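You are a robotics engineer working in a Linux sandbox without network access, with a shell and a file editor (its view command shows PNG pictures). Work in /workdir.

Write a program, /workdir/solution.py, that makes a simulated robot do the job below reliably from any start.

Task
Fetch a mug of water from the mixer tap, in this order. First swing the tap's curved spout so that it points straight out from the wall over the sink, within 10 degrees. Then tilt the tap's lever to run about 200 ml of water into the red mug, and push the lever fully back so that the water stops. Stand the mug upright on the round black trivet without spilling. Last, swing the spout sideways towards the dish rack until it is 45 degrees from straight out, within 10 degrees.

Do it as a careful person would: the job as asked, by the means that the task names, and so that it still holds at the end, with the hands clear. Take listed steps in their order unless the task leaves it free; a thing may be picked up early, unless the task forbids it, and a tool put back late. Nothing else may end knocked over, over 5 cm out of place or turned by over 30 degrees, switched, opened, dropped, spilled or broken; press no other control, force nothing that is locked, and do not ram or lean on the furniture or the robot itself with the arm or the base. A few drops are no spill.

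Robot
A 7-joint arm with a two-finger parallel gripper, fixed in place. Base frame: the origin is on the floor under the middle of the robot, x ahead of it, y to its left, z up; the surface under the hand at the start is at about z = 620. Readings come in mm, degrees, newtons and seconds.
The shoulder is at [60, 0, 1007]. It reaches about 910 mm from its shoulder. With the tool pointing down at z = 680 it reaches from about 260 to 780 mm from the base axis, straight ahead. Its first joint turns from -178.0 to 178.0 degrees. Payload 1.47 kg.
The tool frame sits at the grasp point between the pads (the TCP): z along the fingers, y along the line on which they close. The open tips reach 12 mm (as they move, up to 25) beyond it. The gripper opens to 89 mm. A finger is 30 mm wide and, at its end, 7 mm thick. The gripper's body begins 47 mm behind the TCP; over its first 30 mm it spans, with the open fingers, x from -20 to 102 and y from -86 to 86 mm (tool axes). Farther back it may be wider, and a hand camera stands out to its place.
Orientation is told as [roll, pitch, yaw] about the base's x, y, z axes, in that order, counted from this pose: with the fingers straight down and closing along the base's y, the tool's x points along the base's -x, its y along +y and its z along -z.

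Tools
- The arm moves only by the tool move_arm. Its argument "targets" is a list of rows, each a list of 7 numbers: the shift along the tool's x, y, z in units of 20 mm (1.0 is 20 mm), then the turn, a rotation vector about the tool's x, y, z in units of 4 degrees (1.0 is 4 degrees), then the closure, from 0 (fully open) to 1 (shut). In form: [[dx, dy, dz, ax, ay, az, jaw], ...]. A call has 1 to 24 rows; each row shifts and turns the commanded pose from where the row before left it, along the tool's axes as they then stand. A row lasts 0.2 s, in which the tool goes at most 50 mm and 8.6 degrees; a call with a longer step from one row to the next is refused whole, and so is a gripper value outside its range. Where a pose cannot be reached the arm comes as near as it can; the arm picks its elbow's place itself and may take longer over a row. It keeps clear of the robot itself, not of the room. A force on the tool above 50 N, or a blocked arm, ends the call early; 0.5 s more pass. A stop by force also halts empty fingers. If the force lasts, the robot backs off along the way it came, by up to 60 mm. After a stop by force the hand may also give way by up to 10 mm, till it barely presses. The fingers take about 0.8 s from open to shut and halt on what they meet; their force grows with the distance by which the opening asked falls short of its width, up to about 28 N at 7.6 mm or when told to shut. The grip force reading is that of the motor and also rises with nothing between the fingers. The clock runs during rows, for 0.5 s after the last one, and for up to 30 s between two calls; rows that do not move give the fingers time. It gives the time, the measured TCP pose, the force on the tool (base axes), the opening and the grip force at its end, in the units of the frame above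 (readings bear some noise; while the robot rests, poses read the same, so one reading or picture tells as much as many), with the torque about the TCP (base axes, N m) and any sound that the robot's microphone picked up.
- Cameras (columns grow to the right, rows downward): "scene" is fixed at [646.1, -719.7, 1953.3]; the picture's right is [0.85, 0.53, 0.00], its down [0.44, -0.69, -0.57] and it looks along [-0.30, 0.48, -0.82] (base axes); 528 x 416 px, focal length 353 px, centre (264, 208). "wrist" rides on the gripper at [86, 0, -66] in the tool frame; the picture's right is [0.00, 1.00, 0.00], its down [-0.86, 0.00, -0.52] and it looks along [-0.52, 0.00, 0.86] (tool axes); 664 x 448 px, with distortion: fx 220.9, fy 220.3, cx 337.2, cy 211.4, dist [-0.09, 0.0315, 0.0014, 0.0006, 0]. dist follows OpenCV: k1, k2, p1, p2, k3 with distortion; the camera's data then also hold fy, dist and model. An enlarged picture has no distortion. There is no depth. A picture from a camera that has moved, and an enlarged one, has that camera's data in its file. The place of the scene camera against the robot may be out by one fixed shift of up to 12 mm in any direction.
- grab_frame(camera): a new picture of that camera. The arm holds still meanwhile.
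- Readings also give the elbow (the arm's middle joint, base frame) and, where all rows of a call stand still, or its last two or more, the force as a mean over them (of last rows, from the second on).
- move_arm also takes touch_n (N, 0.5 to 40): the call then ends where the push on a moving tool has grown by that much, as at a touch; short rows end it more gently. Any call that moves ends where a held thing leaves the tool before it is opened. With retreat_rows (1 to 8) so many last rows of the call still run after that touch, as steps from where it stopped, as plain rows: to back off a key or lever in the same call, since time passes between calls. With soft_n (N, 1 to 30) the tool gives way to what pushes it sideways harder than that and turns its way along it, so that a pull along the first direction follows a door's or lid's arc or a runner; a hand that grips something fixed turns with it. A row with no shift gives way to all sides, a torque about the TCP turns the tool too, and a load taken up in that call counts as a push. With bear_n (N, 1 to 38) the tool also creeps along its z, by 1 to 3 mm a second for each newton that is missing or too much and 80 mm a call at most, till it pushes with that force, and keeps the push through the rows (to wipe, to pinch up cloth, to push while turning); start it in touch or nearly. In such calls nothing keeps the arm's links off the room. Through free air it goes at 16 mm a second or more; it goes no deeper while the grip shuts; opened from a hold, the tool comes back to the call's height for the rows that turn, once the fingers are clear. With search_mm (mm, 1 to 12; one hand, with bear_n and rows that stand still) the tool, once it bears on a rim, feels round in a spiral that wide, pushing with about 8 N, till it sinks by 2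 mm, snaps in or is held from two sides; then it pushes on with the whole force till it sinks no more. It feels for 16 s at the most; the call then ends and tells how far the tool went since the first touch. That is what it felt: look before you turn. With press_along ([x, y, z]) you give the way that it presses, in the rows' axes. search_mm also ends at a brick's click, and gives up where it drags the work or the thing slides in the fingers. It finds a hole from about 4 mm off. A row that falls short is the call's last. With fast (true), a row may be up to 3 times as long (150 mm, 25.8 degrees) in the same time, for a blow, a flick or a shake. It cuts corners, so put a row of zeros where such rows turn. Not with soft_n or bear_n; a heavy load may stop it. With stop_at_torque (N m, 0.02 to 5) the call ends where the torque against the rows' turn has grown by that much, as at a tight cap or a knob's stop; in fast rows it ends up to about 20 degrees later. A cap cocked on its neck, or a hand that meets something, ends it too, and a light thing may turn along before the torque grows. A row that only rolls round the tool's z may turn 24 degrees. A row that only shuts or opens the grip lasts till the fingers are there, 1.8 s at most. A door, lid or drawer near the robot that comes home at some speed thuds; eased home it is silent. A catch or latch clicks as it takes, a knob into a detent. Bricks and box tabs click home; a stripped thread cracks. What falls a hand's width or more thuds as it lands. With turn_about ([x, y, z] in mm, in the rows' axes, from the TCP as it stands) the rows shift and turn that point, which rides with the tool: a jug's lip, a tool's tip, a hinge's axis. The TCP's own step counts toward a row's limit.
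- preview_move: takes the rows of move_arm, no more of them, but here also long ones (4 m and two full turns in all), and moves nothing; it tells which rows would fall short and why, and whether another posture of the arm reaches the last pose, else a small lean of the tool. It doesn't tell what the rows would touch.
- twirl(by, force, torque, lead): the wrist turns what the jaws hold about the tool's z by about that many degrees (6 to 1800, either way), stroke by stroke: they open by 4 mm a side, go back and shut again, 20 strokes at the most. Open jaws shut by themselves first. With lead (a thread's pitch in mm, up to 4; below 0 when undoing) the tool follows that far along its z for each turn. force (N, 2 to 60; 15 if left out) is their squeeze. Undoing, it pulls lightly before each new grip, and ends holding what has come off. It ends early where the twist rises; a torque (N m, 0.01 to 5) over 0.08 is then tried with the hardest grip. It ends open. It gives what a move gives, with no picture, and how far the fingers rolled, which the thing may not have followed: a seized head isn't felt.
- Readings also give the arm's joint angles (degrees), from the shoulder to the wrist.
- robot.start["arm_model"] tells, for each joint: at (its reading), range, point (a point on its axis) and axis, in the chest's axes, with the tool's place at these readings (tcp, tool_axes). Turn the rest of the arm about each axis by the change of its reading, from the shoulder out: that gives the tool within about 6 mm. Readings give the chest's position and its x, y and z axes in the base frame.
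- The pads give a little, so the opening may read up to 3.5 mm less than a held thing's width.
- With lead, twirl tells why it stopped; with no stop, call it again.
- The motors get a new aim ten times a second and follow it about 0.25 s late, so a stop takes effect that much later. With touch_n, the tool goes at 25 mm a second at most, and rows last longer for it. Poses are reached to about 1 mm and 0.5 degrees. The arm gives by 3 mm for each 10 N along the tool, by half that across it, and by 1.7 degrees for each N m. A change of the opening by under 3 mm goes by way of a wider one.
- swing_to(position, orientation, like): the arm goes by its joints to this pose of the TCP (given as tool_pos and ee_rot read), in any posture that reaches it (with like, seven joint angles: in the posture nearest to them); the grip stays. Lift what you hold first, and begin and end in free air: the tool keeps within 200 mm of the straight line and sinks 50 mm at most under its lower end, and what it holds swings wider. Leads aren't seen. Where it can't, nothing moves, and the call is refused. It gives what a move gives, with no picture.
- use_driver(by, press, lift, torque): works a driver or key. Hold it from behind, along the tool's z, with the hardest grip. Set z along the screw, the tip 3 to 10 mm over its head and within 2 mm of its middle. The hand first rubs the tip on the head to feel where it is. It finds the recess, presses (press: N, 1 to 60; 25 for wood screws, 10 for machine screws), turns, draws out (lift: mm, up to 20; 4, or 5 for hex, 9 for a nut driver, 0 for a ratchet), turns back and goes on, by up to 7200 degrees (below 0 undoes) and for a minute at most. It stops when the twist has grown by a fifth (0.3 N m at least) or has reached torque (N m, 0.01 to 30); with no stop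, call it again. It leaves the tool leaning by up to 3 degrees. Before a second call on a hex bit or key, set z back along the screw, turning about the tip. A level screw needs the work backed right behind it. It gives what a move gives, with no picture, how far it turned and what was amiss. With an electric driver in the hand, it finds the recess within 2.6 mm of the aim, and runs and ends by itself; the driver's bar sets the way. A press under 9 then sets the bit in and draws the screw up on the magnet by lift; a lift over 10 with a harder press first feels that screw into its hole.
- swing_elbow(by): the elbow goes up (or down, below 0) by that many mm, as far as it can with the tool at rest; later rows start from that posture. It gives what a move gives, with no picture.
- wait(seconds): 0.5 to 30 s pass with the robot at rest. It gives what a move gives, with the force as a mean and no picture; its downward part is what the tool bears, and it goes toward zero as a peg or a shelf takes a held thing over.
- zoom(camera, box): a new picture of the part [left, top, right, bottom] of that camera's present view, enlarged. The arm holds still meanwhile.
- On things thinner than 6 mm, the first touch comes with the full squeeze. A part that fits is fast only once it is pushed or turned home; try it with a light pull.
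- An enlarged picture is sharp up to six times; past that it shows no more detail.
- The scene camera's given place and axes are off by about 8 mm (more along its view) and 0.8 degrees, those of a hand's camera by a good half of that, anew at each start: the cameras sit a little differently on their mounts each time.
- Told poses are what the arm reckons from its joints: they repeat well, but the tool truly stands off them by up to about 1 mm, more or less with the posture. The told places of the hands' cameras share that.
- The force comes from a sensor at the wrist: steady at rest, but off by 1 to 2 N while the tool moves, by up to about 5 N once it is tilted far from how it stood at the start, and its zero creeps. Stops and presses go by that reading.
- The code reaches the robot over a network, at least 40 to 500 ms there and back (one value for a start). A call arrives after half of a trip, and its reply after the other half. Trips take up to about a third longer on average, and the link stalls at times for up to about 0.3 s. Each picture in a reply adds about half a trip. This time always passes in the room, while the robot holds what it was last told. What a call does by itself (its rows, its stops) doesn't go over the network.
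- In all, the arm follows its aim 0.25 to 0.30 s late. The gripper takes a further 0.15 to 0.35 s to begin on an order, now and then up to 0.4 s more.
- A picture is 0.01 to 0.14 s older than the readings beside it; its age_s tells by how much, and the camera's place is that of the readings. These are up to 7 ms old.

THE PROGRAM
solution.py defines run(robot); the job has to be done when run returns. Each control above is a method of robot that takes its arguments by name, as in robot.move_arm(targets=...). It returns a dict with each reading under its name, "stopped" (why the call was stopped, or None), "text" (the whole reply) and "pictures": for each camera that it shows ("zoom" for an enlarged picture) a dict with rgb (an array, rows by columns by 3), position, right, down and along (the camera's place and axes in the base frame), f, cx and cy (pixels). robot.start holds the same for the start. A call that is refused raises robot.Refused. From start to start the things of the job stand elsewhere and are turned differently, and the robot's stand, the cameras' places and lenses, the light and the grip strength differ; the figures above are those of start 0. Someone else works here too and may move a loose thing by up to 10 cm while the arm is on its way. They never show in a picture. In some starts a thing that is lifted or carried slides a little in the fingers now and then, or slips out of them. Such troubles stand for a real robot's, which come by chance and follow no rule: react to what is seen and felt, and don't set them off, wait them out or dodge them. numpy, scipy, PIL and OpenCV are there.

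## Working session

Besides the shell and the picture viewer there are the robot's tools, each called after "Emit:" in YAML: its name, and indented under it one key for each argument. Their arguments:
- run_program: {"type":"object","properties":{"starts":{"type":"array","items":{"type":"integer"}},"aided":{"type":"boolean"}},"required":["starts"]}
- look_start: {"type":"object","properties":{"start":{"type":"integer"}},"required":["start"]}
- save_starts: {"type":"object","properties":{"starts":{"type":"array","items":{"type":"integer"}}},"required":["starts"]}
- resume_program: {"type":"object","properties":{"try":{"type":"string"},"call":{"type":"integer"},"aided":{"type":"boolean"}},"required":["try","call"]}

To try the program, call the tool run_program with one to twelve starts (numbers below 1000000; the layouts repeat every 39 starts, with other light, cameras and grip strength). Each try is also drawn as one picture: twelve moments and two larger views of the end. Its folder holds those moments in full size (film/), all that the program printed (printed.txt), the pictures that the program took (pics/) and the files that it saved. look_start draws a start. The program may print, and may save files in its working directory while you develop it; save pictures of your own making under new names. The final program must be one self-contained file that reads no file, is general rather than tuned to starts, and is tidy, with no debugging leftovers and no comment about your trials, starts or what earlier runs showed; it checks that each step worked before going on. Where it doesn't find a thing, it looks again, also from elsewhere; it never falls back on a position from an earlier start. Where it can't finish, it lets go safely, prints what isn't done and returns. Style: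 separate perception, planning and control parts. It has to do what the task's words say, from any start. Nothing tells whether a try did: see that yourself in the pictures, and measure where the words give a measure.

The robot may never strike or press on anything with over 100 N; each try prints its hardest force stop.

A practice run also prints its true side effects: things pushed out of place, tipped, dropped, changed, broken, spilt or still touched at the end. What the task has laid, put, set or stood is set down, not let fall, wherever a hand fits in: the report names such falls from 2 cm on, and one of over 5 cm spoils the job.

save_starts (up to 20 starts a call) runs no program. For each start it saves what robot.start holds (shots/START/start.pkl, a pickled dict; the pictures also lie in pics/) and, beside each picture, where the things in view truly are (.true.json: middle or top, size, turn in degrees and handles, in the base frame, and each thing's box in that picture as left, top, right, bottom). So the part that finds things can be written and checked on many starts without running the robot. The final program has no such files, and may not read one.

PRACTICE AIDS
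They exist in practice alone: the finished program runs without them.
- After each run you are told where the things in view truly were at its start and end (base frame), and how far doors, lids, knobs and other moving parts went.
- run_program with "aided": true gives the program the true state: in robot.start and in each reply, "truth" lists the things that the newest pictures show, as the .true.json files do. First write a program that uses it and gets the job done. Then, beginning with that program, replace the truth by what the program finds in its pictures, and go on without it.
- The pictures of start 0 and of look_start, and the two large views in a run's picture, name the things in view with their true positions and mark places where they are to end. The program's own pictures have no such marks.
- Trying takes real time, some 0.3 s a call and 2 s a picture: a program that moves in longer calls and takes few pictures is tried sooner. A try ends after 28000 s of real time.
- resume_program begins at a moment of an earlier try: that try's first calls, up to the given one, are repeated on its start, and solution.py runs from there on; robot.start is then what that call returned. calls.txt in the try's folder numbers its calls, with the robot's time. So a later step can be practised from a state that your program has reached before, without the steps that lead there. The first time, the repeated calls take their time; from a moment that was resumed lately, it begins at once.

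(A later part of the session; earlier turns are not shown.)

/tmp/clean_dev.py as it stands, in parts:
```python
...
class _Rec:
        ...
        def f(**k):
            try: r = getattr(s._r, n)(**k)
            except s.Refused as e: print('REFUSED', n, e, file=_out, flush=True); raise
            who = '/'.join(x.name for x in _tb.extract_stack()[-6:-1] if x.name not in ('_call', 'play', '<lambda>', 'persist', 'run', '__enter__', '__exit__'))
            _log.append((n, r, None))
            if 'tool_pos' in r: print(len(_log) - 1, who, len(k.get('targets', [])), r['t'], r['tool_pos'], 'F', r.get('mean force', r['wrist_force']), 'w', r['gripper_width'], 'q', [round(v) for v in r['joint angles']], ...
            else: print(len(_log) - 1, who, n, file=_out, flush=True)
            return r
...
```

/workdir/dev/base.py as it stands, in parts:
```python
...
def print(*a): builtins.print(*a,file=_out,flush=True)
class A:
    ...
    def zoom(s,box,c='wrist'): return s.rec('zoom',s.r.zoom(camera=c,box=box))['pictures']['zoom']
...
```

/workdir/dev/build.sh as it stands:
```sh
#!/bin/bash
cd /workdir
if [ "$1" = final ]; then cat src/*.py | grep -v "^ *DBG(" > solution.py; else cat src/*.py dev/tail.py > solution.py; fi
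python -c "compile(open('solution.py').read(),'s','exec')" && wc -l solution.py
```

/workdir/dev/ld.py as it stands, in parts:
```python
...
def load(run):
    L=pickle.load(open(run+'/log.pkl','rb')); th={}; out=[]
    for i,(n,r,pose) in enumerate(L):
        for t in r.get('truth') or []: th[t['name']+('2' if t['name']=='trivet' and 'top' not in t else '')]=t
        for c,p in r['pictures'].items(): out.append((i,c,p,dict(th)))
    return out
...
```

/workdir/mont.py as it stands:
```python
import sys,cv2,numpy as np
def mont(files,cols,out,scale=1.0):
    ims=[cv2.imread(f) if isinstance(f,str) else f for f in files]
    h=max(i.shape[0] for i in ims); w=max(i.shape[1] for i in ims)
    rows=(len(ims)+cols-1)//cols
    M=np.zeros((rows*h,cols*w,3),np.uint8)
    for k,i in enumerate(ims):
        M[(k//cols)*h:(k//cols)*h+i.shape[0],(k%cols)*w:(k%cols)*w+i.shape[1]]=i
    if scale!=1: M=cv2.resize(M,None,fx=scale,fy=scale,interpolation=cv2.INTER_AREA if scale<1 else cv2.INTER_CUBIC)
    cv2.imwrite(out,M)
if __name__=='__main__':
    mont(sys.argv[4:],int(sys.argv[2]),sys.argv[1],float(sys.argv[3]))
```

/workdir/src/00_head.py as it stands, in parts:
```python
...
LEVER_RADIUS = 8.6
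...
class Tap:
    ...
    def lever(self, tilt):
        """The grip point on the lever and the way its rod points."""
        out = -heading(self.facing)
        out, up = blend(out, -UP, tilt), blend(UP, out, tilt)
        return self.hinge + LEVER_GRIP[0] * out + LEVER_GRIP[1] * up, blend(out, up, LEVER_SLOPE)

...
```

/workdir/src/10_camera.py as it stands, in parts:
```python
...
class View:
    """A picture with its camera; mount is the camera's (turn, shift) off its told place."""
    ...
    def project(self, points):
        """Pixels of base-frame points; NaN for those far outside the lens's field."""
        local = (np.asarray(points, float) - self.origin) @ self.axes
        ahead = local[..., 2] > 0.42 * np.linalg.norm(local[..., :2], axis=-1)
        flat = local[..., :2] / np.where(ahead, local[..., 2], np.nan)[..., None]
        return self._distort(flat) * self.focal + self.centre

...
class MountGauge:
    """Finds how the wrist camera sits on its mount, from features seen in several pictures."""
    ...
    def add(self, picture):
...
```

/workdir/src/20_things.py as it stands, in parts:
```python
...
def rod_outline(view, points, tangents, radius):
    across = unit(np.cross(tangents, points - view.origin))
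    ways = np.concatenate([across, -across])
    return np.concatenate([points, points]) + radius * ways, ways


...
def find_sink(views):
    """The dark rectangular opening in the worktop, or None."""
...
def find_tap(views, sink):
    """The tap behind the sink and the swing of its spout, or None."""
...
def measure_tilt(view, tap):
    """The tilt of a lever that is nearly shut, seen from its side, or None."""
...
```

```bash
cd /workdir && dev/build.sh final; for r in runs/019_*; do echo $r; grep -E "# (water|lever|SETB|NOT)" $r/out.txt | tr '\n' ';'; echo; done
```

```text
1300 solution.py
runs/019_start33
   # lever -0.20 11.01 11.49 17 1.50;   # water 45.50 2.00 0.93;   # lever 0.03 4.80 5.81 7 1.50;   # water 34.50 1.87 0.84;   # water 34.50 1.84 0.84;   # water 34.50 1.48 0.80;
runs/019_start64
   # lever 0.36 9.47 10.45 17 1.20;   # water 51.00 1.94 0.96;   # lever 0.40 4.96 5.95 15 1.20;   # water 34.00 1.56 0.85;   # SETBACK the mug slipped out of the fingers;   # water 37.00 1.61 0.85;   # water 37.50 1.50 0.84;
```

```bash
cd /workdir && grep -nE "DBG|pickle|open\(|truth|start [0-9]|trial|_Rec" solution.py; grep -n "#" solution.py | sed -n '20,60p' | cut -c1-130; sed -n '/^    def top_up/,$p' solution.py; md5sum solution.py; ls runs | sed 's/.*_start//' | sort -nu | tr '\n' ' '
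```

```text
602:GRIP_DEPTH = 26.0       # the pads hold the mug this far below its rim
603:OVER_RIM = 50.0         # the open fingers clear the rim this far above their grip
604:HOVER = 96.0            # the hand looks into the mug from this far above its grip
605:LIFT = 55.0             # the mug travels so high that the fingertips cannot drag it if it slides
606:MOST_SLIDE = 18.0       # a mug that slides farther than this on lifting is gripped anew
607:STAND_OFF = 110.0       # the hand looks at the spout and the lever from this far back
608:HOME_PUSH = 3.0         # the lever is pushed this far past its stop
609:RAMP_ROWS = 3           # rows in which the lever opens or shuts
612:HAND_HULL = np.concatenate([lattice((-20, 20), (-86, 86), (-60,)),                  # knuckles
613:                            lattice((102,), (-45, 45), (-60,)),                     # camera
614:                            lattice((-50, 50), (-50, 50), (-110, -160, -210))])     # wrist
620:    axes: np.ndarray        # the tool's x, y and z as columns
793:# ---------------------------------------------------------------- control
795:BRISK = (40.0, 8.0)     # paces, in mm and degrees a row
800:ON_MUG = 0.25           # full force on the mug, yet the fingers cannot snap shut on its wall
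996:    # Finding the way about.
1047:            # From beside the sink, a mug in it looks like a half-hidden one at its edge.
1068:    # Working the tap.
1132:    # Handling the mug.
1168:                # The hand gives way after a touch, so it has to rest the mug again.
1237:    # The task's steps.
    def top_up(self, least):
        """Look into the mug, and run water into it for as long as it holds less than this."""
        def check_or_pour():
            self.hover_over_mug()
            self.water = self.look_for("the water level", self.see_water, self.steps_back())
            if self.water >= least:
                return True
            self.stand_mug_under_outlet()
            self.run_water(WANTED_ML - self.water)
            return False

        persist(check_or_pour, 5)

    def see_trivet(self, elsewhere):
        def glance():
            return find_trivet(self.camera.wide(), self.sink, self.trivet, 132.0)

        self.trivet = self.look_for("the trivet", glance, elsewhere)
        return self.trivet

    # The task's steps.

    def straighten_spout(self):
        self.survey()
        self.swing_spout(0.0)

    def fill_mug(self):
        self.find_mug_and_trivet()
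        self.top_up(0.9 * WANTED_ML)
        if self.water > 1.2 * WANTED_ML:
            print("Not as asked: too much water ran into the mug.")

    def stand_mug_on_trivet(self):
        def is_on_trivet():
            miss = self.mug.foot - self.trivet
            return np.linalg.norm(miss[:2]) < 25 and abs(miss[2]) < 8

        def check_or_move():
            self.top_up(0.85 * WANTED_ML)
            if is_on_trivet():
                self.go(self.routes.lookout(self.trivet))
                self.see_trivet(self.steps_back())
                if is_on_trivet():
                    return True
            self.hover_over_mug()
            arrival, *others = self.routes.before_trivet(self.trivet)
            self.move_mug(arrival, lambda: self.see_trivet(others))
            return False

        persist(check_or_move, 7)

    def park_spout(self):
        before_spout = self.routes.spout_grip(self.swing).backed(STAND_OFF)
        self.arm.follow([self.routes.crossing, before_spout])
        self.swing_spout(-self.routes.side * PARKED_ANGLE)
        self.arm.follow([self.arm.pose.backed(90.0)])

    def give_up(self):
        """Stand a mug that is still in the hand back where it was picked up."""
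        if self.arm.has_mug:
            raised, back = self.arm.pose.moved(25 * UP), self.routes.carrying(self.mug.foot, LIFT)
            lane = self.routes.lane(raised.position, back.position)
            self.arm.follow([raised, *lane, back], STEADY)
            self.set_down_mug(self.mug.foot)


def run(robot):
    job = Job(robot)
    steps = [("swing the spout straight out", job.straighten_spout),
             ("run about 200 ml into the mug and shut the tap", job.fill_mug),
             ("stand the mug on the trivet", job.stand_mug_on_trivet),
             ("swing the spout towards the dish rack", job.park_spout)]
    try:
        while steps:
            steps[0][1]()
            steps.pop(0)
        print(f"Done: about {job.water:.0f} ml in the mug, "
              f"spout {abs(job.swing):.0f} degrees towards the rack.")
    except Trouble as trouble:
        print(f"Stopped because {trouble}. Not done: {'; '.join(name for name, _ in steps)}.")
        try:
            job.give_up()
        except Trouble as further:
            print(f"The mug could not be set down: {further}.")
af53d2f921602c949fa7b767f2606d52  solution.py
0 1 2 3 4 5 6 7 8 9 10 11 12 13 14 15 16 17 18 19 20 21 22 23 24 25 26 27 28 29 30 31 32 33 34 35 36 37 38 64 1003 2017 3025 40004 50005 600006 
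```

Emit:
run_program:
  starts: [3901,7802,11703,15604,19505,23406,27307,31208,35109,39010,42925,46800]

```text
start 3901: the program ran to its end; ended at 229 s after 124 calls; force stops 0; side effects: none; picture: runs/020_start3901/film.png
truly, at the start (base frame, mm): tap spout middle [665.0, 227.0, 1127.0], turned to -40.0 degrees (shut 0.0, open 60.0); mug middle [223.0, -485.0, 893.0], turned 177.0 degrees; trivet top [290.0, -630.0, 864.0], turned -90.0 degrees; peg jaw middle [440.0, -175.0, 965.0], turned to -1.8 degrees (shut -12.0, open 22.0); clothes peg middle [440.0, -176.0, 950.0], turned -90.0 degrees
truly, at the end (base frame, mm): tap spout middle [670.0, 120.0, 1127.0], turned to 45.3 degrees (shut 0.0, open 60.0); mug middle [276.0, -619.0, 911.0], turned 136.0 degrees; peg jaw middle [440.0, -175.0, 965.0], turned to -1.8 degrees (shut -12.0, open 22.0); clothes peg middle [440.0, -176.0, 950.0], turned -90.0 degrees; first sink socket switch middle [765.0, -66.0, 1542.0], turned to 0.0 degrees (shut 0.0, open 16.0); hand soap pump middle [749.0, -87.0, 1008.0], slid to -0.0 (shut 0.0, open 12.0); bottle wash pump middle [744.0, -153.0, 1008.0], slid to -0.0 (shut 0.0, open 12.0); brown cloth middle [580.0, -202.0, 926.0], its own corners [[454.0, -223.0, 900.0], [704.0, -226.0, 902.0], [703.0, -194.0, 871.0], [457.0, -197.0, 876.0]], 26% lying open; second sink socket switch middle [765.0, -172.0, 1550.0], turned to 0.0 degrees (shut 0.0, open 16.0); clear plastic tub middle [595.0, -301.0, 921.0], turned -90.0 degrees
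truly, parts that move: tap spout turns from 0 (shut) to 60 (open) degrees: -40 at the start, -40 to 45.3 on the way, 45.3 at the end; peg jaw turns from -12 (shut) to 22 (open) degrees: -1.8 at the start, -1.8 to -1.8 on the way, -1.8 at the end; first sink socket switch turns from 0 (shut) to 16 (open) degrees: 0 at the start, 0 to 0 on the way, 0 at the end; hand soap pump slides from 0 (shut) to 12 (open) mm: -0 at the start, -0 to -0 on the way, -0 at the end; bottle wash pump slides from 0 (shut) to 12 (open) mm: -0 at the start, -0 to -0 on the way, -0 at the end; second sink socket switch turns from 0 (shut) to 16 (open) degrees: 0 at the start, 0 to 0 on the way, 0 at the end; scouring cream flip cap turns from 0 (shut) to 150 (open) degrees: -0 at the start, -0 to -0 on the way, -0 at the end; dish soap pump slides from 0 (shut) to 12 (open) mm: -0 at the start, -0 to -0 on the way, -0 at the end
Done: about 208 ml in the mug, spout 45 degrees towards the rack.

start 7802: the program ran to its end; ended at 216 s after 119 calls; force stops 0; side effects: none; picture: runs/020_start7802/film.png
truly, at the start (base frame, mm): tap spout middle [665.0, 127.0, 1127.0], turned to -40.0 degrees (shut 0.0, open 60.0); mug middle [267.0, -579.0, 893.0], turned 3.0 degrees; trivet top [290.0, -730.0, 864.0], turned -90.0 degrees; peg jaw middle [440.0, -275.0, 965.0], turned to -1.8 degrees (shut -12.0, open 22.0); clothes peg middle [440.0, -276.0, 950.0], turned -90.0 degrees
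truly, at the end (base frame, mm): tap spout middle [670.0, 20.0, 1127.0], turned to 44.9 degrees (shut 0.0, open 60.0); mug middle [303.0, -744.0, 911.0], turned -46.0 degrees; peg jaw middle [440.0, -275.0, 965.0], turned to -1.8 degrees (shut -12.0, open 22.0); clothes peg middle [440.0, -276.0, 950.0], turned -90.0 degrees; first sink socket switch middle [765.0, -166.0, 1542.0], turned to 0.0 degrees (shut 0.0, open 16.0); hand soap pump middle [749.0, -187.0, 1008.0], slid to -0.0 (shut 0.0, open 12.0); bottle wash pump middle [744.0, -253.0, 1008.0], slid to -0.0 (shut 0.0, open 12.0); brown cloth middle [580.0, -302.0, 926.0], its own corners [[454.0, -323.0, 900.0], [704.0, -326.0, 902.0], [703.0, -294.0, 871.0], [457.0, -297.0, 876.0]], 26% lying open; second sink socket switch middle [765.0, -272.0, 1550.0], turned to 0.0 degrees (shut 0.0, open 16.0); clear plastic tub middle [595.0, -401.0, 921.0], turned -90.0 degrees
truly, parts that move: tap spout turns from 0 (shut) to 60 (open) degrees: -40 at the start, -40 to 44.9 on the way, 44.9 at the end; peg jaw turns from -12 (shut) to 22 (open) degrees: -1.8 at the start, -1.8 to -1.8 on the way, -1.8 at the end; hand soap pump slides from 0 (shut) to 12 (open) mm: -0 at the start, -0 to -0 on the way, -0 at the end; bottle wash pump slides from 0 (shut) to 12 (open) mm: -0 at the start, -0 to -0 on the way, -0 at the end; first sink socket switch turns from 0 (shut) to 16 (open) degrees: 0 at the start, 0 to 0 on the way, 0 at the end; second sink socket switch turns from 0 (shut) to 16 (open) degrees: 0 at the start, 0 to 0 on the way, 0 at the end; scouring cream flip cap turns from 0 (shut) to 150 (open) degrees: -0 at the start, -0 to -0 on the way, -0 at the end; dish soap pump slides from 0 (shut) to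 12 (open) mm: -0 at the start, -0 to -0 on the way, -0 at the end
Done: about 202 ml in the mug, spout 45 degrees towards the rack.

start 11703: the program ran to its end; ended at 198 s after 118 calls; force stops 0; side effects: none; picture: runs/020_start11703/film.png
truly, at the start (base frame, mm): tap spout middle [665.0, 127.0, 1127.0], turned to -40.0 degrees (shut 0.0, open 60.0); mug middle [334.0, -582.0, 893.0], turned 3.0 degrees; trivet top [290.0, -730.0, 864.0], turned -90.0 degrees; peg jaw middle [440.0, -275.0, 965.0], turned to -1.8 degrees (shut -12.0, open 22.0); clothes peg middle [440.0, -276.0, 950.0], turned -90.0 degrees
truly, at the end (base frame, mm): tap spout middle [670.0, 20.0, 1127.0], turned to 44.7 degrees (shut 0.0, open 60.0); mug middle [301.0, -744.0, 911.0], turned -46.0 degrees; peg jaw middle [440.0, -275.0, 965.0], turned to -1.8 degrees (shut -12.0, open 22.0); clothes peg middle [440.0, -276.0, 950.0], turned -90.0 degrees; first sink socket switch middle [765.0, -166.0, 1542.0], turned to 0.0 degrees (shut 0.0, open 16.0); hand soap pump middle [749.0, -187.0, 1008.0], slid to -0.0 (shut 0.0, open 12.0); bottle wash pump middle [744.0, -253.0, 1008.0], slid to -0.0 (shut 0.0, open 12.0); brown cloth middle [580.0, -302.0, 926.0], its own corners [[454.0, -323.0, 900.0], [704.0, -326.0, 902.0], [703.0, -294.0, 871.0], [457.0, -297.0, 876.0]], 26% lying open; second sink socket switch middle [765.0, -272.0, 1550.0], turned to 0.0 degrees (shut 0.0, open 16.0); clear plastic tub middle [595.0, -401.0, 921.0], turned -90.0 degrees
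truly, parts that move: tap spout turns from 0 (shut) to 60 (open) degrees: -40 at the start, -40 to 44.7 on the way, 44.7 at the end; peg jaw turns from -12 (shut) to 22 (open) degrees: -1.8 at the start, -1.8 to -1.8 on the way, -1.8 at the end; hand soap pump slides from 0 (shut) to 12 (open) mm: -0 at the start, -0 to -0 on the way, -0 at the end; bottle wash pump slides from 0 (shut) to 12 (open) mm: -0 at the start, -0 to -0 on the way, -0 at the end; first sink socket switch turns from 0 (shut) to 16 (open) degrees: 0 at the start, 0 to 0 on the way, 0 at the end; second sink socket switch turns from 0 (shut) to 16 (open) degrees: 0 at the start, 0 to 0 on the way, 0 at the end; scouring cream flip cap turns from 0 (shut) to 150 (open) degrees: -0 at the start, -0 to -0 on the way, -0 at the end; dish soap pump slides from 0 (shut) to 12 (open) mm: -0 at the start, -0 to -0 on the way, -0 at the end
Done: about 202 ml in the mug, spout 45 degrees towards the rack.

start 15604: the program ran to its end; ended at 195 s after 115 calls; force stops 0; side effects: none; picture: runs/020_start15604/film.png
truly, at the start (base frame, mm): tap spout middle [715.0, 227.0, 1127.0], turned to -40.0 degrees (shut 0.0, open 60.0); mug middle [330.0, -508.0, 894.0], turned -90.0 degrees; trivet top [340.0, -630.0, 864.0], turned -90.0 degrees
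truly, at the end (base frame, mm): tap spout middle [720.0, 120.0, 1127.0], turned to 44.8 degrees (shut 0.0, open 60.0); mug middle [342.0, -645.0, 911.0], turned -93.0 degrees; peg jaw middle [490.0, -175.0, 965.0], turned to -1.8 degrees (shut -12.0, open 22.0); clothes peg middle [490.0, -176.0, 950.0], turned -90.0 degrees; first sink socket switch middle [815.0, -66.0, 1542.0], turned to 0.0 degrees (shut 0.0, open 16.0); hand soap pump middle [799.0, -87.0, 1008.0], slid to -0.0 (shut 0.0, open 12.0); bottle wash pump middle [794.0, -153.0, 1008.0], slid to -0.0 (shut 0.0, open 12.0); brown cloth middle [630.0, -202.0, 926.0], its own corners [[504.0, -223.0, 900.0], [754.0, -226.0, 902.0], [753.0, -194.0, 871.0], [507.0, -197.0, 876.0]], 26% lying open; second sink socket switch middle [815.0, -172.0, 1550.0], turned to 0.0 degrees (shut 0.0, open 16.0); clear plastic tub middle [645.0, -301.0, 921.0], turned -90.0 degrees
truly, parts that move: tap spout turns from 0 (shut) to 60 (open) degrees: -40 at the start, -40 to 44.8 on the way, 44.8 at the end; peg jaw turns from -12 (shut) to 22 (open) degrees: -1.8 at the start, -1.8 to -1.8 on the way, -1.8 at the end; hand soap pump slides from 0 (shut) to 12 (open) mm: -0 at the start, -0 to -0 on the way, -0 at the end; bottle wash pump slides from 0 (shut) to 12 (open) mm: -0 at the start, -0 to -0 on the way, -0 at the end; first sink socket switch turns from 0 (shut) to 16 (open) degrees: 0 at the start, 0 to 0 on the way, 0 at the end; second sink socket switch turns from 0 (shut) to 16 (open) degrees: 0 at the start, 0 to 0 on the way, 0 at the end; scouring cream flip cap turns from 0 (shut) to 150 (open) degrees: -0 at the start, -0 to -0 on the way, -0 at the end; dish soap pump slides from 0 (shut) to 12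 (open) mm: -0 at the start, -0 to -0 on the way, -0 at the end
Done: about 198 ml in the mug, spout 45 degrees towards the rack.

start 19505: the program ran to its end; ended at 224 s after 115 calls; force stops 0; side effects: none; picture: runs/020_start19505/film.png
truly, at the start (base frame, mm): tap spout middle [715.0, 127.0, 1127.0], turned to -40.0 degrees (shut 0.0, open 60.0); mug middle [330.0, -608.0, 894.0], turned -90.0 degrees; trivet top [340.0, -730.0, 864.0], turned -90.0 degrees; peg jaw middle [490.0, -275.0, 965.0], turned to -1.8 degrees (shut -12.0, open 22.0); clothes peg middle [490.0, -276.0, 950.0], turned -90.0 degrees; beige cloth middle [327.0, -395.0, 848.0], its own corners [[204.0, -305.0, 821.0], [238.0, -531.0, 850.0], [451.0, -481.0, 848.0], [407.0, -259.0, 850.0]], 99% lying open
truly, at the end (base frame, mm): tap spout middle [719.0, 20.0, 1127.0], turned to 44.5 degrees (shut 0.0, open 60.0); mug middle [339.0, -747.0, 911.0], turned -93.0 degrees; peg jaw middle [490.0, -275.0, 965.0], turned to -1.8 degrees (shut -12.0, open 22.0); clothes peg middle [490.0, -276.0, 950.0], turned -90.0 degrees; first sink socket switch middle [815.0, -166.0, 1542.0], turned to 0.0 degrees (shut 0.0, open 16.0); hand soap pump middle [799.0, -187.0, 1008.0], slid to -0.0 (shut 0.0, open 12.0); bottle wash pump middle [794.0, -253.0, 1008.0], slid to -0.0 (shut 0.0, open 12.0); brown cloth middle [630.0, -302.0, 926.0], its own corners [[504.0, -323.0, 900.0], [754.0, -326.0, 902.0], [753.0, -294.0, 871.0], [507.0, -297.0, 876.0]], 26% lying open; second sink socket switch middle [815.0, -272.0, 1550.0], turned to 0.0 degrees (shut 0.0, open 16.0); clear plastic tub middle [645.0, -401.0, 921.0], turned -90.0 degrees
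truly, parts that move: tap spout turns from 0 (shut) to 60 (open) degrees: -40 at the start, -40 to 44.5 on the way, 44.5 at the end; peg jaw turns from -12 (shut) to 22 (open) degrees: -1.8 at the start, -1.8 to -1.8 on the way, -1.8 at the end; hand soap pump slides from 0 (shut) to 12 (open) mm: -0 at the start, -0 to -0 on the way, -0 at the end; bottle wash pump slides from 0 (shut) to 12 (open) mm: -0 at the start, -0 to -0 on the way, -0 at the end; first sink socket switch turns from 0 (shut) to 16 (open) degrees: 0 at the start, 0 to 0 on the way, 0 at the end; second sink socket switch turns from 0 (shut) to 16 (open) degrees: 0 at the start, 0 to 0 on the way, 0 at the end; scouring cream flip cap turns from 0 (shut) to 150 (open) degrees: -0 at the start, -0 to -0 on the way, -0 at the end; dish soap pump slides from 0 (shut) to 12 (open) mm: -0 at the start, -0 to -0 on the way, -0 at the end
Done: about 198 ml in the mug, spout 45 degrees towards the rack.

start 23406: the program ran to its end; ended at 205 s after 120 calls; force stops 0; side effects: none; picture: runs/020_start23406/film.png
truly, at the start (base frame, mm): tap spout middle [765.0, 177.0, 1127.0], turned to -40.0 degrees (shut 0.0, open 60.0); mug middle [380.0, -558.0, 894.0], turned -90.0 degrees; trivet top [390.0, -680.0, 864.0], turned -90.0 degrees; peg jaw middle [540.0, -225.0, 965.0], turned to -1.8 degrees (shut -12.0, open 22.0); clothes peg middle [540.0, -226.0, 950.0], turned -90.0 degrees
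truly, at the end (base frame, mm): tap spout middle [770.0, 70.0, 1127.0], turned to 44.9 degrees (shut 0.0, open 60.0); mug middle [390.0, -693.0, 911.0], turned -89.0 degrees; peg jaw middle [540.0, -225.0, 965.0], turned to -1.8 degrees (shut -12.0, open 22.0); clothes peg middle [540.0, -226.0, 950.0], turned -90.0 degrees; hand soap pump middle [849.0, -137.0, 1008.0], slid to -0.0 (shut 0.0, open 12.0); bottle wash pump middle [844.0, -203.0, 1008.0], slid to -0.0 (shut 0.0, open 12.0); brown cloth middle [680.0, -252.0, 926.0], its own corners [[554.0, -273.0, 900.0], [804.0, -276.0, 902.0], [803.0, -244.0, 871.0], [557.0, -247.0, 876.0]], 26% lying open; clear plastic tub middle [695.0, -351.0, 921.0], turned -90.0 degrees
truly, parts that move: tap spout turns from 0 (shut) to 60 (open) degrees: -40 at the start, -40 to 44.9 on the way, 44.9 at the end; peg jaw turns from -12 (shut) to 22 (open) degrees: -1.8 at the start, -1.8 to -1.8 on the way, -1.8 at the end; hand soap pump slides from 0 (shut) to 12 (open) mm: -0 at the start, -0 to -0 on the way, -0 at the end; bottle wash pump slides from 0 (shut) to 12 (open) mm: -0 at the start, -0 to -0 on the way, -0 at the end; scouring cream flip cap turns from 0 (shut) to 150 (open) degrees: -0 at the start, -0 to -0 on the way, -0 at the end; dish soap pump slides from 0 (shut) to 12 (open) mm: -0 at the start, -0 to -0 on the way, -0 at the end; spray trigger turns from 0 (shut) to 26 (open) degrees: -0 at the start, -0 to -0 on the way, -0 at the end; tap lever turns from 0 (shut) to 30 (open) degrees: 0 at the start, 0 to 13.3 on the way, 0 at the end
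Done: about 198 ml in the mug, spout 45 degrees towards the rack.

start 27307: the program ran to its end; ended at 204 s after 115 calls; force stops 0; side effects: none; picture: runs/020_start27307/film.png
truly, at the start (base frame, mm): tap spout middle [665.0, 227.0, 1127.0], turned to -40.0 degrees (shut 0.0, open 60.0); mug middle [280.0, -508.0, 894.0], turned -90.0 degrees; trivet top [290.0, -630.0, 864.0], turned -90.0 degrees; peg jaw middle [440.0, -175.0, 965.0], turned to -1.8 degrees (shut -12.0, open 22.0); clothes peg middle [440.0, -176.0, 950.0], turned -90.0 degrees
truly, at the end (base frame, mm): tap spout middle [670.0, 120.0, 1127.0], turned to 44.6 degrees (shut 0.0, open 60.0); mug middle [289.0, -645.0, 911.0], turned -96.0 degrees; peg jaw middle [440.0, -175.0, 965.0], turned to -1.8 degrees (shut -12.0, open 22.0); clothes peg middle [440.0, -176.0, 950.0], turned -90.0 degrees; hand soap pump middle [749.0, -87.0, 1008.0], slid to -0.0 (shut 0.0, open 12.0); bottle wash pump middle [744.0, -153.0, 1008.0], slid to -0.0 (shut 0.0, open 12.0); brown cloth middle [580.0, -202.0, 926.0], its own corners [[454.0, -223.0, 900.0], [704.0, -226.0, 902.0], [703.0, -194.0, 871.0], [457.0, -197.0, 876.0]], 26% lying open; second sink socket switch middle [765.0, -172.0, 1550.0], turned to 0.0 degrees (shut 0.0, open 16.0)
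truly, parts that move: tap spout turns from 0 (shut) to 60 (open) degrees: -40 at the start, -40.1 to 44.6 on the way, 44.6 at the end; peg jaw turns from -12 (shut) to 22 (open) degrees: -1.8 at the start, -1.8 to -1.8 on the way, -1.8 at the end; hand soap pump slides from 0 (shut) to 12 (open) mm: -0 at the start, -0 to -0 on the way, -0 at the end; bottle wash pump slides from 0 (shut) to 12 (open) mm: -0 at the start, -0 to -0 on the way, -0 at the end; second sink socket switch turns from 0 (shut) to 16 (open) degrees: 0 at the start, 0 to 0 on the way, 0 at the end; scouring cream flip cap turns from 0 (shut) to 150 (open) degrees: -0 at the start, -0 to -0 on the way, -0 at the end; dish soap pump slides from 0 (shut) to 12 (open) mm: -0 at the start, -0 to -0 on the way, -0 at the end; tap lever turns from 0 (shut) to 30 (open) degrees: 0 at the start, 0 to 13.8 on the way, 0 at the end
Done: about 198 ml in the mug, spout 45 degrees towards the rack.

start 31208: the program ran to its end; ended at 218 s after 116 calls; force stops 0; side effects: none; picture: runs/020_start31208/film.png
truly, at the start (base frame, mm): tap spout middle [665.0, 127.0, 1127.0], turned to -40.0 degrees (shut 0.0, open 60.0); mug middle [280.0, -608.0, 894.0], turned -90.0 degrees; trivet top [290.0, -730.0, 864.0], turned -90.0 degrees; peg jaw middle [440.0, -275.0, 965.0], turned to -1.8 degrees (shut -12.0, open 22.0); clothes peg middle [440.0, -276.0, 950.0], turned -90.0 degrees; beige cloth middle [277.0, -395.0, 848.0], its own corners [[154.0, -305.0, 821.0], [188.0, -531.0, 850.0], [402.0, -481.0, 848.0], [357.0, -259.0, 850.0]], 99% lying open
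truly, at the end (base frame, mm): tap spout middle [670.0, 20.0, 1127.0], turned to 44.6 degrees (shut 0.0, open 60.0); mug middle [292.0, -746.0, 911.0], turned -93.0 degrees; peg jaw middle [440.0, -275.0, 965.0], turned to -1.8 degrees (shut -12.0, open 22.0); clothes peg middle [440.0, -276.0, 950.0], turned -90.0 degrees; first sink socket switch middle [765.0, -166.0, 1542.0], turned to 0.0 degrees (shut 0.0, open 16.0); hand soap pump middle [749.0, -187.0, 1008.0], slid to -0.0 (shut 0.0, open 12.0); bottle wash pump middle [744.0, -253.0, 1008.0], slid to -0.0 (shut 0.0, open 12.0); second sink socket switch middle [765.0, -272.0, 1550.0], turned to 0.0 degrees (shut 0.0, open 16.0); brown cloth middle [580.0, -302.0, 926.0], its own corners [[454.0, -323.0, 900.0], [704.0, -326.0, 902.0], [703.0, -294.0, 871.0], [457.0, -297.0, 876.0]], 26% lying open; clear plastic tub middle [595.0, -401.0, 921.0], turned -90.0 degrees
truly, parts that move: tap spout turns from 0 (shut) to 60 (open) degrees: -40 at the start, -40 to 44.6 on the way, 44.6 at the end; peg jaw turns from -12 (shut) to 22 (open) degrees: -1.8 at the start, -1.8 to -1.8 on the way, -1.8 at the end; hand soap pump slides from 0 (shut) to 12 (open) mm: -0 at the start, -0 to -0 on the way, -0 at the end; bottle wash pump slides from 0 (shut) to 12 (open) mm: -0 at the start, -0 to -0 on the way, -0 at the end; first sink socket switch turns from 0 (shut) to 16 (open) degrees: 0 at the start, 0 to 0 on the way, 0 at the end; second sink socket switch turns from 0 (shut) to 16 (open) degrees: 0 at the start, 0 to 0 on the way, 0 at the end; scouring cream flip cap turns from 0 (shut) to 150 (open) degrees: -0 at the start, -0 to -0 on the way, -0 at the end; dish soap pump slides from 0 (shut) to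 12 (open) mm: -0 at the start, -0 to -0 on the way, -0 at the end
Done: about 200 ml in the mug, spout 45 degrees towards the rack.

start 35109: the program ran to its end; ended at 197 s after 117 calls; force stops 0; side effects: none; picture: runs/020_start35109/film.png
truly, at the start (base frame, mm): tap spout middle [665.0, 177.0, 1127.0], turned to -40.0 degrees (shut 0.0, open 60.0); mug middle [280.0, -558.0, 894.0], turned -90.0 degrees; trivet top [290.0, -680.0, 864.0], turned -90.0 degrees; peg jaw middle [440.0, -225.0, 965.0], turned to -1.8 degrees (shut -12.0, open 22.0); clothes peg middle [440.0, -226.0, 950.0], turned -90.0 degrees
truly, at the end (base frame, mm): tap spout middle [670.0, 70.0, 1127.0], turned to 44.7 degrees (shut 0.0, open 60.0); mug middle [287.0, -696.0, 911.0], turned -98.0 degrees; peg jaw middle [440.0, -225.0, 965.0], turned to -1.8 degrees (shut -12.0, open 22.0); clothes peg middle [440.0, -226.0, 950.0], turned -90.0 degrees; hand soap pump middle [749.0, -137.0, 1008.0], slid to -0.0 (shut 0.0, open 12.0); bottle wash pump middle [744.0, -203.0, 1008.0], slid to -0.0 (shut 0.0, open 12.0); brown cloth middle [580.0, -252.0, 926.0], its own corners [[454.0, -273.0, 900.0], [704.0, -276.0, 902.0], [703.0, -244.0, 871.0], [457.0, -247.0, 876.0]], 26% lying open; second sink socket switch middle [765.0, -222.0, 1550.0], turned to 0.0 degrees (shut 0.0, open 16.0); clear plastic tub middle [595.0, -351.0, 921.0], turned -90.0 degrees
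truly, parts that move: tap spout turns from 0 (shut) to 60 (open) degrees: -40 at the start, -40 to 44.7 on the way, 44.7 at the end; peg jaw turns from -12 (shut) to 22 (open) degrees: -1.8 at the start, -1.8 to -1.8 on the way, -1.8 at the end; hand soap pump slides from 0 (shut) to 12 (open) mm: -0 at the start, -0 to -0 on the way, -0 at the end; bottle wash pump slides from 0 (shut) to 12 (open) mm: -0 at the start, -0 to -0 on the way, -0 at the end; scouring cream flip cap turns from 0 (shut) to 150 (open) degrees: -0 at the start, -0 to -0 on the way, -0 at the end; dish soap pump slides from 0 (shut) to 12 (open) mm: -0 at the start, -0 to -0 on the way, -0 at the end; tap lever turns from 0 (shut) to 30 (open) degrees: 0 at the start, 0 to 12.8 on the way, 0 at the end; spray trigger turns from 0 (shut) to 26 (open) degrees: -0 at the start, -0 to -0 on the way, -0 at the end
Done: about 206 ml in the mug, spout 45 degrees towards the rack.

start 39010: the program ran to its end; ended at 246 s after 116 calls; force stops 0; side effects: none; picture: runs/020_start39010/film.png
truly, at the start (base frame, mm): tap spout middle [715.0, 127.0, 1127.0], turned to -40.0 degrees (shut 0.0, open 60.0); mug middle [330.0, -608.0, 894.0], turned -90.0 degrees; trivet top [340.0, -730.0, 864.0], turned -90.0 degrees
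truly, at the end (base frame, mm): tap spout middle [720.0, 20.0, 1127.0], turned to 44.8 degrees (shut 0.0, open 60.0); mug middle [341.0, -746.0, 911.0], turned -93.0 degrees; peg jaw middle [490.0, -275.0, 965.0], turned to -1.8 degrees (shut -12.0, open 22.0); clothes peg middle [490.0, -276.0, 950.0], turned -90.0 degrees; first sink socket switch middle [815.0, -166.0, 1542.0], turned to 0.0 degrees (shut 0.0, open 16.0); hand soap pump middle [799.0, -187.0, 1008.0], slid to -0.0 (shut 0.0, open 12.0); bottle wash pump middle [794.0, -253.0, 1008.0], slid to -0.0 (shut 0.0, open 12.0); brown cloth middle [630.0, -302.0, 926.0], its own corners [[504.0, -323.0, 900.0], [754.0, -326.0, 902.0], [753.0, -294.0, 871.0], [507.0, -297.0, 876.0]], 26% lying open; second sink socket switch middle [815.0, -272.0, 1550.0], turned to 0.0 degrees (shut 0.0, open 16.0); clear plastic tub middle [645.0, -401.0, 921.0], turned -90.0 degrees
truly, parts that move: tap spout turns from 0 (shut) to 60 (open) degrees: -40 at the start, -40 to 44.8 on the way, 44.8 at the end; peg jaw turns from -12 (shut) to 22 (open) degrees: -1.8 at the start, -1.8 to -1.8 on the way, -1.8 at the end; hand soap pump slides from 0 (shut) to 12 (open) mm: -0 at the start, -0 to -0 on the way, -0 at the end; bottle wash pump slides from 0 (shut) to 12 (open) mm: -0 at the start, -0 to -0 on the way, -0 at the end; first sink socket switch turns from 0 (shut) to 16 (open) degrees: 0 at the start, 0 to 0 on the way, 0 at the end; second sink socket switch turns from 0 (shut) to 16 (open) degrees: 0 at the start, 0 to 0 on the way, 0 at the end; scouring cream flip cap turns from 0 (shut) to 150 (open) degrees: -0 at the start, -0 to -0 on the way, -0 at the end; dish soap pump slides from 0 (shut) to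 12 (open) mm: -0 at the start, -0 to -0 on the way, -0 at the end
Done: about 196 ml in the mug, spout 45 degrees towards the rack.

start 42925: the program ran to its end; ended at 230 s after 117 calls; force stops 0; side effects: none; picture: runs/020_start42925/film.png
truly, at the start (base frame, mm): tap spout middle [765.0, 177.0, 1127.0], turned to -40.0 degrees (shut 0.0, open 60.0); mug middle [380.0, -558.0, 894.0], turned -90.0 degrees; trivet top [390.0, -680.0, 864.0], turned -90.0 degrees
truly, at the end (base frame, mm): tap spout middle [769.0, 70.0, 1127.0], turned to 44.5 degrees (shut 0.0, open 60.0); mug middle [392.0, -695.0, 911.0], turned -90.0 degrees; peg jaw middle [540.0, -225.0, 965.0], turned to -1.8 degrees (shut -12.0, open 22.0); clothes peg middle [540.0, -226.0, 950.0], turned -90.0 degrees; hand soap pump middle [849.0, -137.0, 1008.0], slid to -0.0 (shut 0.0, open 12.0); bottle wash pump middle [844.0, -203.0, 1008.0], slid to -0.0 (shut 0.0, open 12.0); brown cloth middle [680.0, -252.0, 926.0], its own corners [[554.0, -273.0, 900.0], [804.0, -276.0, 902.0], [803.0, -244.0, 871.0], [557.0, -247.0, 876.0]], 26% lying open
truly, parts that move: tap spout turns from 0 (shut) to 60 (open) degrees: -40 at the start, -40.2 to 44.5 on the way, 44.5 at the end; peg jaw turns from -12 (shut) to 22 (open) degrees: -1.8 at the start, -1.8 to -1.8 on the way, -1.8 at the end; hand soap pump slides from 0 (shut) to 12 (open) mm: -0 at the start, -0 to -0 on the way, -0 at the end; bottle wash pump slides from 0 (shut) to 12 (open) mm: -0 at the start, -0 to -0 on the way, -0 at the end; scouring cream flip cap turns from 0 (shut) to 150 (open) degrees: -0 at the start, -0 to -0 on the way, -0 at the end; dish soap pump slides from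 0 (shut) to 12 (open) mm: -0 at the start, -0 to -0 on the way, -0 at the end; tap lever turns from 0 (shut) to 30 (open) degrees: 0 at the start, 0 to 12.7 on the way, 0 at the end; spray trigger turns from 0 (shut) to 26 (open) degrees: -0 at the start, -0 to -0 on the way, -0 at the end
Done: about 200 ml in the mug, spout 45 degrees towards the rack.

start 46800: the program ran to its end; ended at 251 s after 121 calls; force stops 0; side effects: none; picture: runs/020_start46800/film.png
truly, at the start (base frame, mm): tap spout middle [665.0, 227.0, 1127.0], turned to -40.0 degrees (shut 0.0, open 60.0); mug middle [235.0, -477.0, 893.0], turned -179.0 degrees; trivet top [290.0, -630.0, 864.0], turned -90.0 degrees
truly, at the end (base frame, mm): tap spout middle [670.0, 120.0, 1127.0], turned to 45.0 degrees (shut 0.0, open 60.0); mug middle [276.0, -616.0, 911.0], turned 135.0 degrees; peg jaw middle [440.0, -175.0, 965.0], turned to -1.8 degrees (shut -12.0, open 22.0); clothes peg middle [440.0, -176.0, 950.0], turned -90.0 degrees; first sink socket switch middle [765.0, -66.0, 1542.0], turned to 0.0 degrees (shut 0.0, open 16.0); hand soap pump middle [749.0, -87.0, 1008.0], slid to -0.0 (shut 0.0, open 12.0); bottle wash pump middle [744.0, -153.0, 1008.0], slid to -0.0 (shut 0.0, open 12.0); brown cloth middle [580.0, -202.0, 926.0], its own corners [[454.0, -223.0, 900.0], [704.0, -226.0, 902.0], [703.0, -194.0, 871.0], [457.0, -197.0, 876.0]], 26% lying open; second sink socket switch middle [765.0, -172.0, 1550.0], turned to 0.0 degrees (shut 0.0, open 16.0); clear plastic tub middle [595.0, -301.0, 921.0], turned -90.0 degrees
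truly, parts that move: tap spout turns from 0 (shut) to 60 (open) degrees: -40 at the start, -40 to 45 on the way, 45 at the end; peg jaw turns from -12 (shut) to 22 (open) degrees: -1.8 at the start, -1.8 to -1.8 on the way, -1.8 at the end; first sink socket switch turns from 0 (shut) to 16 (open) degrees: 0 at the start, 0 to 0 on the way, 0 at the end; hand soap pump slides from 0 (shut) to 12 (open) mm: -0 at the start, -0 to -0 on the way, -0 at the end; bottle wash pump slides from 0 (shut) to 12 (open) mm: -0 at the start, -0 to -0 on the way, -0 at the end; second sink socket switch turns from 0 (shut) to 16 (open) degrees: 0 at the start, 0 to 0 on the way, 0 at the end; scouring cream flip cap turns from 0 (shut) to 150 (open) degrees: -0 at the start, -0 to -0 on the way, -0 at the end; dish soap pump slides from 0 (shut) to 12 (open) mm: -0 at the start, -0 to -0 on the way, -0 at the end
Done: about 187 ml in the mug, spout 45 degrees towards the rack.
```

```bash
cd /workdir && md5sum solution.py runs/020_start3901/solution.py; head -5 runs/020_start3901/calls.txt | cut -c1-200; ls runs/020_start3901/pics | tail -8; for r in runs/020_*; do echo -n "$r: "; grep -ciE "left the tool|blocked|refus" $r/calls.txt | tr '\n' ' '; grep -ci stop $r/calls.txt | tr '\n' ' '; ls $r/pics | grep -c "zoom.*\.\(png\|jpg\)" | tr '\n' ' '; ls $r/pics | grep -c "wrist.*\.\(png\|jpg\)"; done
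python - <<'E'
import glob,cv2,sys,numpy as np
sys.path.append('/workdir')
from mont import mont
ims=[]
for r in sorted(glob.glob('/workdir/runs/020_*')):
    z=cv2.imread(sorted(f for f in glob.glob(r+'/pics/*zoom*') if not f.endswith('json'))[-1]); f=cv2.imread(sorted(glob.glob(r+'/film/*.png'))[-1])
    im=np.hstack([cv2.resize(f[:,130:480],(252,300)),cv2.resize(z,(300,300))]); cv2.putText(im,r.split('start')[1],(5,22),0,.7,(0,255,0),2); ims.append(im)
mont(ims,3,'/workdir/view/a.png',0.95)
E
```

```text
af53d2f921602c949fa7b767f2606d52  solution.py
af53d2f921602c949fa7b767f2606d52  runs/020_start3901/solution.py
1 4.3 s swing_to
2 5.7 s wait
3 6.0 s grab_frame
4 9.4 s move_arm
5 10.8 s wait
135_zoom.json
135_zoom.png
138_wrist.json
138_wrist.png
142_wrist.json
142_wrist.png
152_wrist.json
152_wrist.png
runs/020_start11703: 0 0 13 20
runs/020_start15604: 0 0 12 20
runs/020_start19505: 0 0 12 20
runs/020_start23406: 0 0 12 20
runs/020_start27307: 0 0 12 20
runs/020_start31208: 0 0 12 20
runs/020_start35109: 0 0 12 20
runs/020_start3901: 0 0 13 21
runs/020_start39010: 0 0 12 20
runs/020_start42925: 0 0 12 20
runs/020_start46800: 0 0 13 20
runs/020_start7802: 0 0 13 20
```

View /workdir/view/a.png

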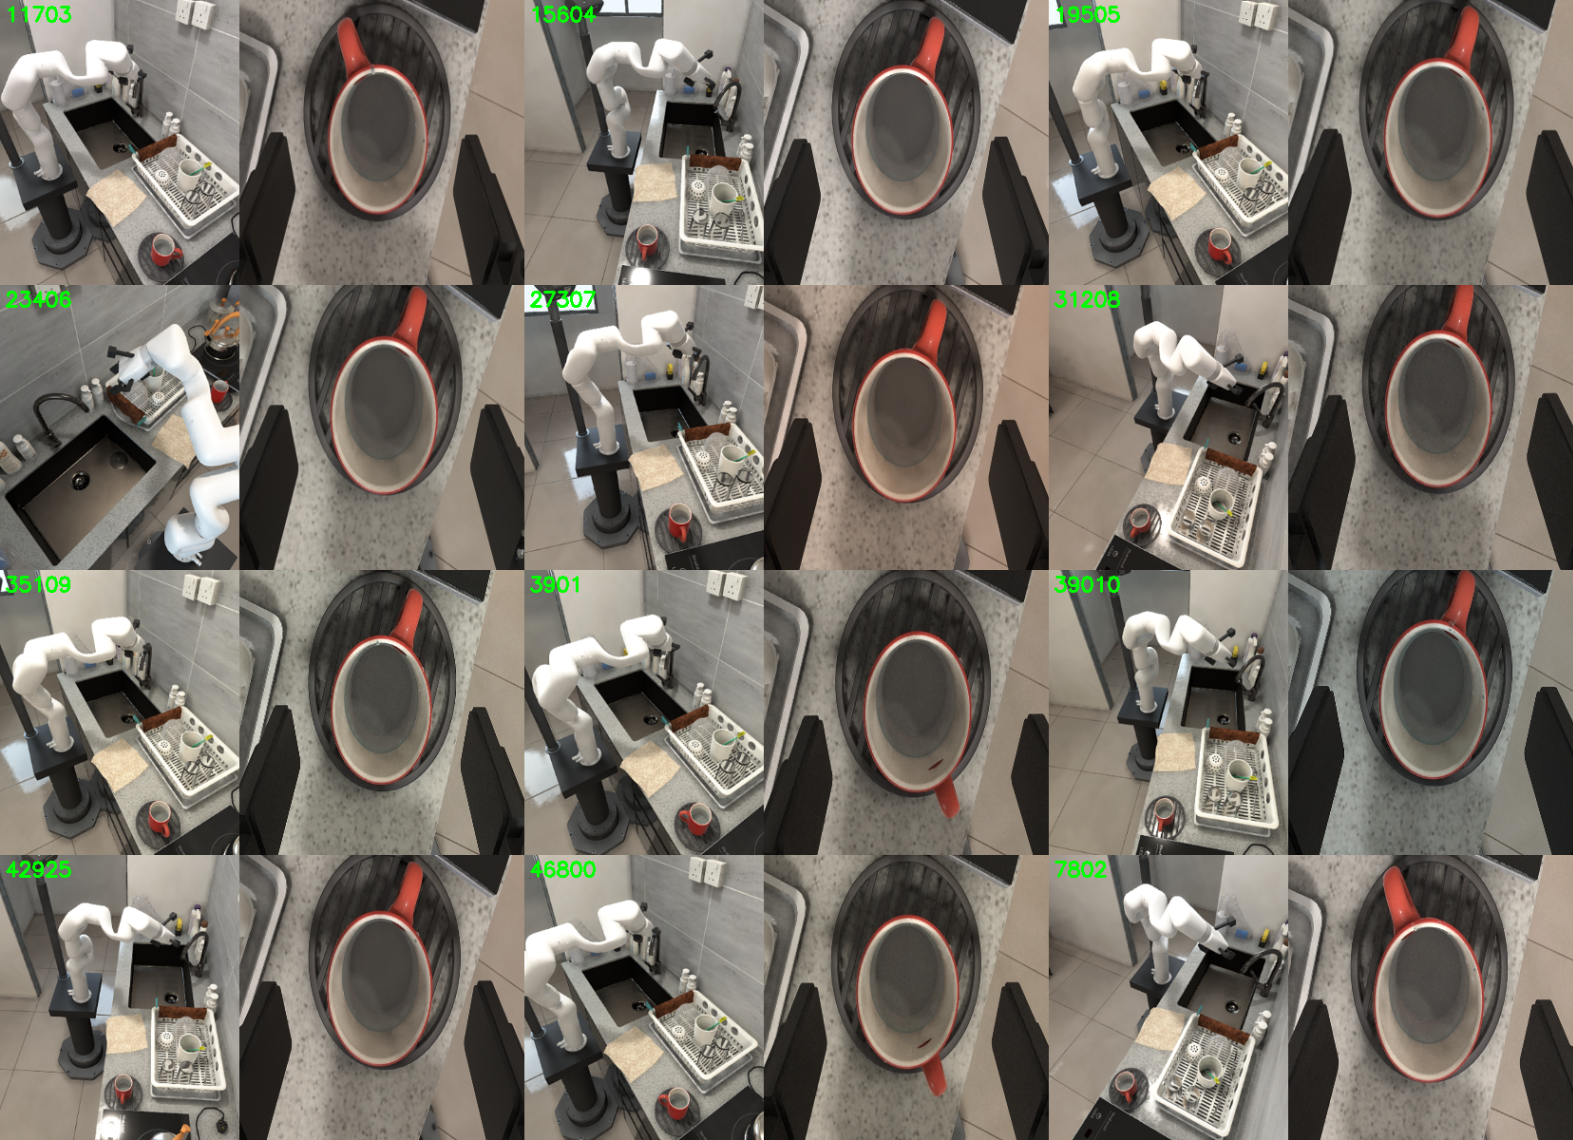

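```bash
cd /workdir && python - <<'E'
import glob,json
for r in ('3901','46800'):
    print(r,' '.join(f.split('_')[-1][0]+str([round(x) for x in json.load(open(f))['position']]).replace(' ','') for f in sorted(glob.glob('runs/020_start%s/pics/*.json'%r)) if 'scene' not in f))
E
md5sum solution.py
```

```text
3901 w[234,-19,1374] w[463,0,1402] w[430,-96,1388] w[437,295,1388] w[526,343,1335] w[526,343,1335] w[465,176,1334] w[215,-409,1341] w[215,-409,1341] z[215,-409,1341] z[255,-527,1110] z[278,-507,1111] z[278,-507,1111] z[278,-507,1111] w[277,-507,1070] w[521,214,844] z[521,215,882] w[619,-21,976] w[619,-21,976] w[620,-20,976] w[603,-33,972] z[522,216,884] z[522,216,884] z[522,216,884] z[522,216,884] z[522,216,884] w[522,214,843] w[304,-526,1069] w[304,-526,1069] z[303,-669,1128] z[303,-669,1128] w[262,-555,1340] w[468,175,1332] w[540,-11,1333]
46800 w[186,168,1361] w[461,-1,1402] w[432,-90,1371] w[440,299,1371] w[527,340,1331] w[527,340,1331] w[465,173,1334] w[218,-404,1340] w[218,-404,1340] z[218,-404,1340] z[268,-518,1111] z[291,-496,1111] z[291,-496,1111] z[291,-496,1111] w[290,-496,1070] w[520,212,844] z[520,212,884] w[616,-20,976] w[616,-20,976] w[618,-21,977] z[519,211,885] z[519,211,885] z[519,211,885] z[519,211,885] z[519,211,885] w[518,209,844] w[302,-526,1070] w[302,-526,1070] z[302,-668,1126] z[302,-668,1126] w[262,-557,1341] w[464,171,1333] w[538,-10,1335]
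af53d2f921602c949fa7b767f2606d52  solution.py
```

```bash
cd /workdir && cat > dev/t21.py <<'E'
exec(open('/workdir/dev/ld.py').read())
def pics(run):
    out=[]
    for f in sorted(glob.glob(run+'/pics/*wrist.json')):
        p=json.load(open(f)); p['rgb']=cv2.imread(f[:-5]+'.png')[:,:,::-1].copy(); out.append(p)
    return out
def setup(P):
    g=MountGauge()
    for p in P[:5]: g.add(p)
    V=[View(p,g.mount) for p in P[:5]]; sink=find_sink(V); tap,_=find_tap(V,sink); g.add(P[7]); return g,tap
if __name__=='__main__':
    P=pics('runs/020_start3901'); g,tap=setup(P); print(tap); VERB[0]=True; ims=[]
    for p in P:
        if 960<p['position'][2]<990:
            v=View(p,g.mount); print(measure_tilt(v,tap)); im=cv2.resize(p['rgb'][:,:,::-1].copy(),None,fx=3,fy=3)
            grip,way=tap.lever(0); pts,_=rod_outline(v,grip+np.outer(np.linspace(-25,12,14),way),np.tile(way,(14,1)),LEVER_RADIUS)
            for q in v.project(pts): cv2.circle(im,tuple(int(3*x+1) for x in q),1,(0,255,0),-1)
            c=(3*v.project(grip)).astype(int); ims.append(im[c[1]-150:c[1]+150,c[0]-150:c[0]+150])
    mont(ims,4,'view/a.png',1)
E
python dev/t21.py
```

```text
Tap(foot=array([726.51, 174.77, 845.81]), facing=np.float64(-0.13981010131317056))
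    tilt 0.92 [0.92 8.59] 0.96
0.9166177359866333
    tilt 0.88 [0.96 8.59] 0.96
0.958661643924792
    tilt 0.83 [8.5  7.61] 0.39
None
    tilt 1.00 [1.24 8.58] 0.93
1.235391570109116
```

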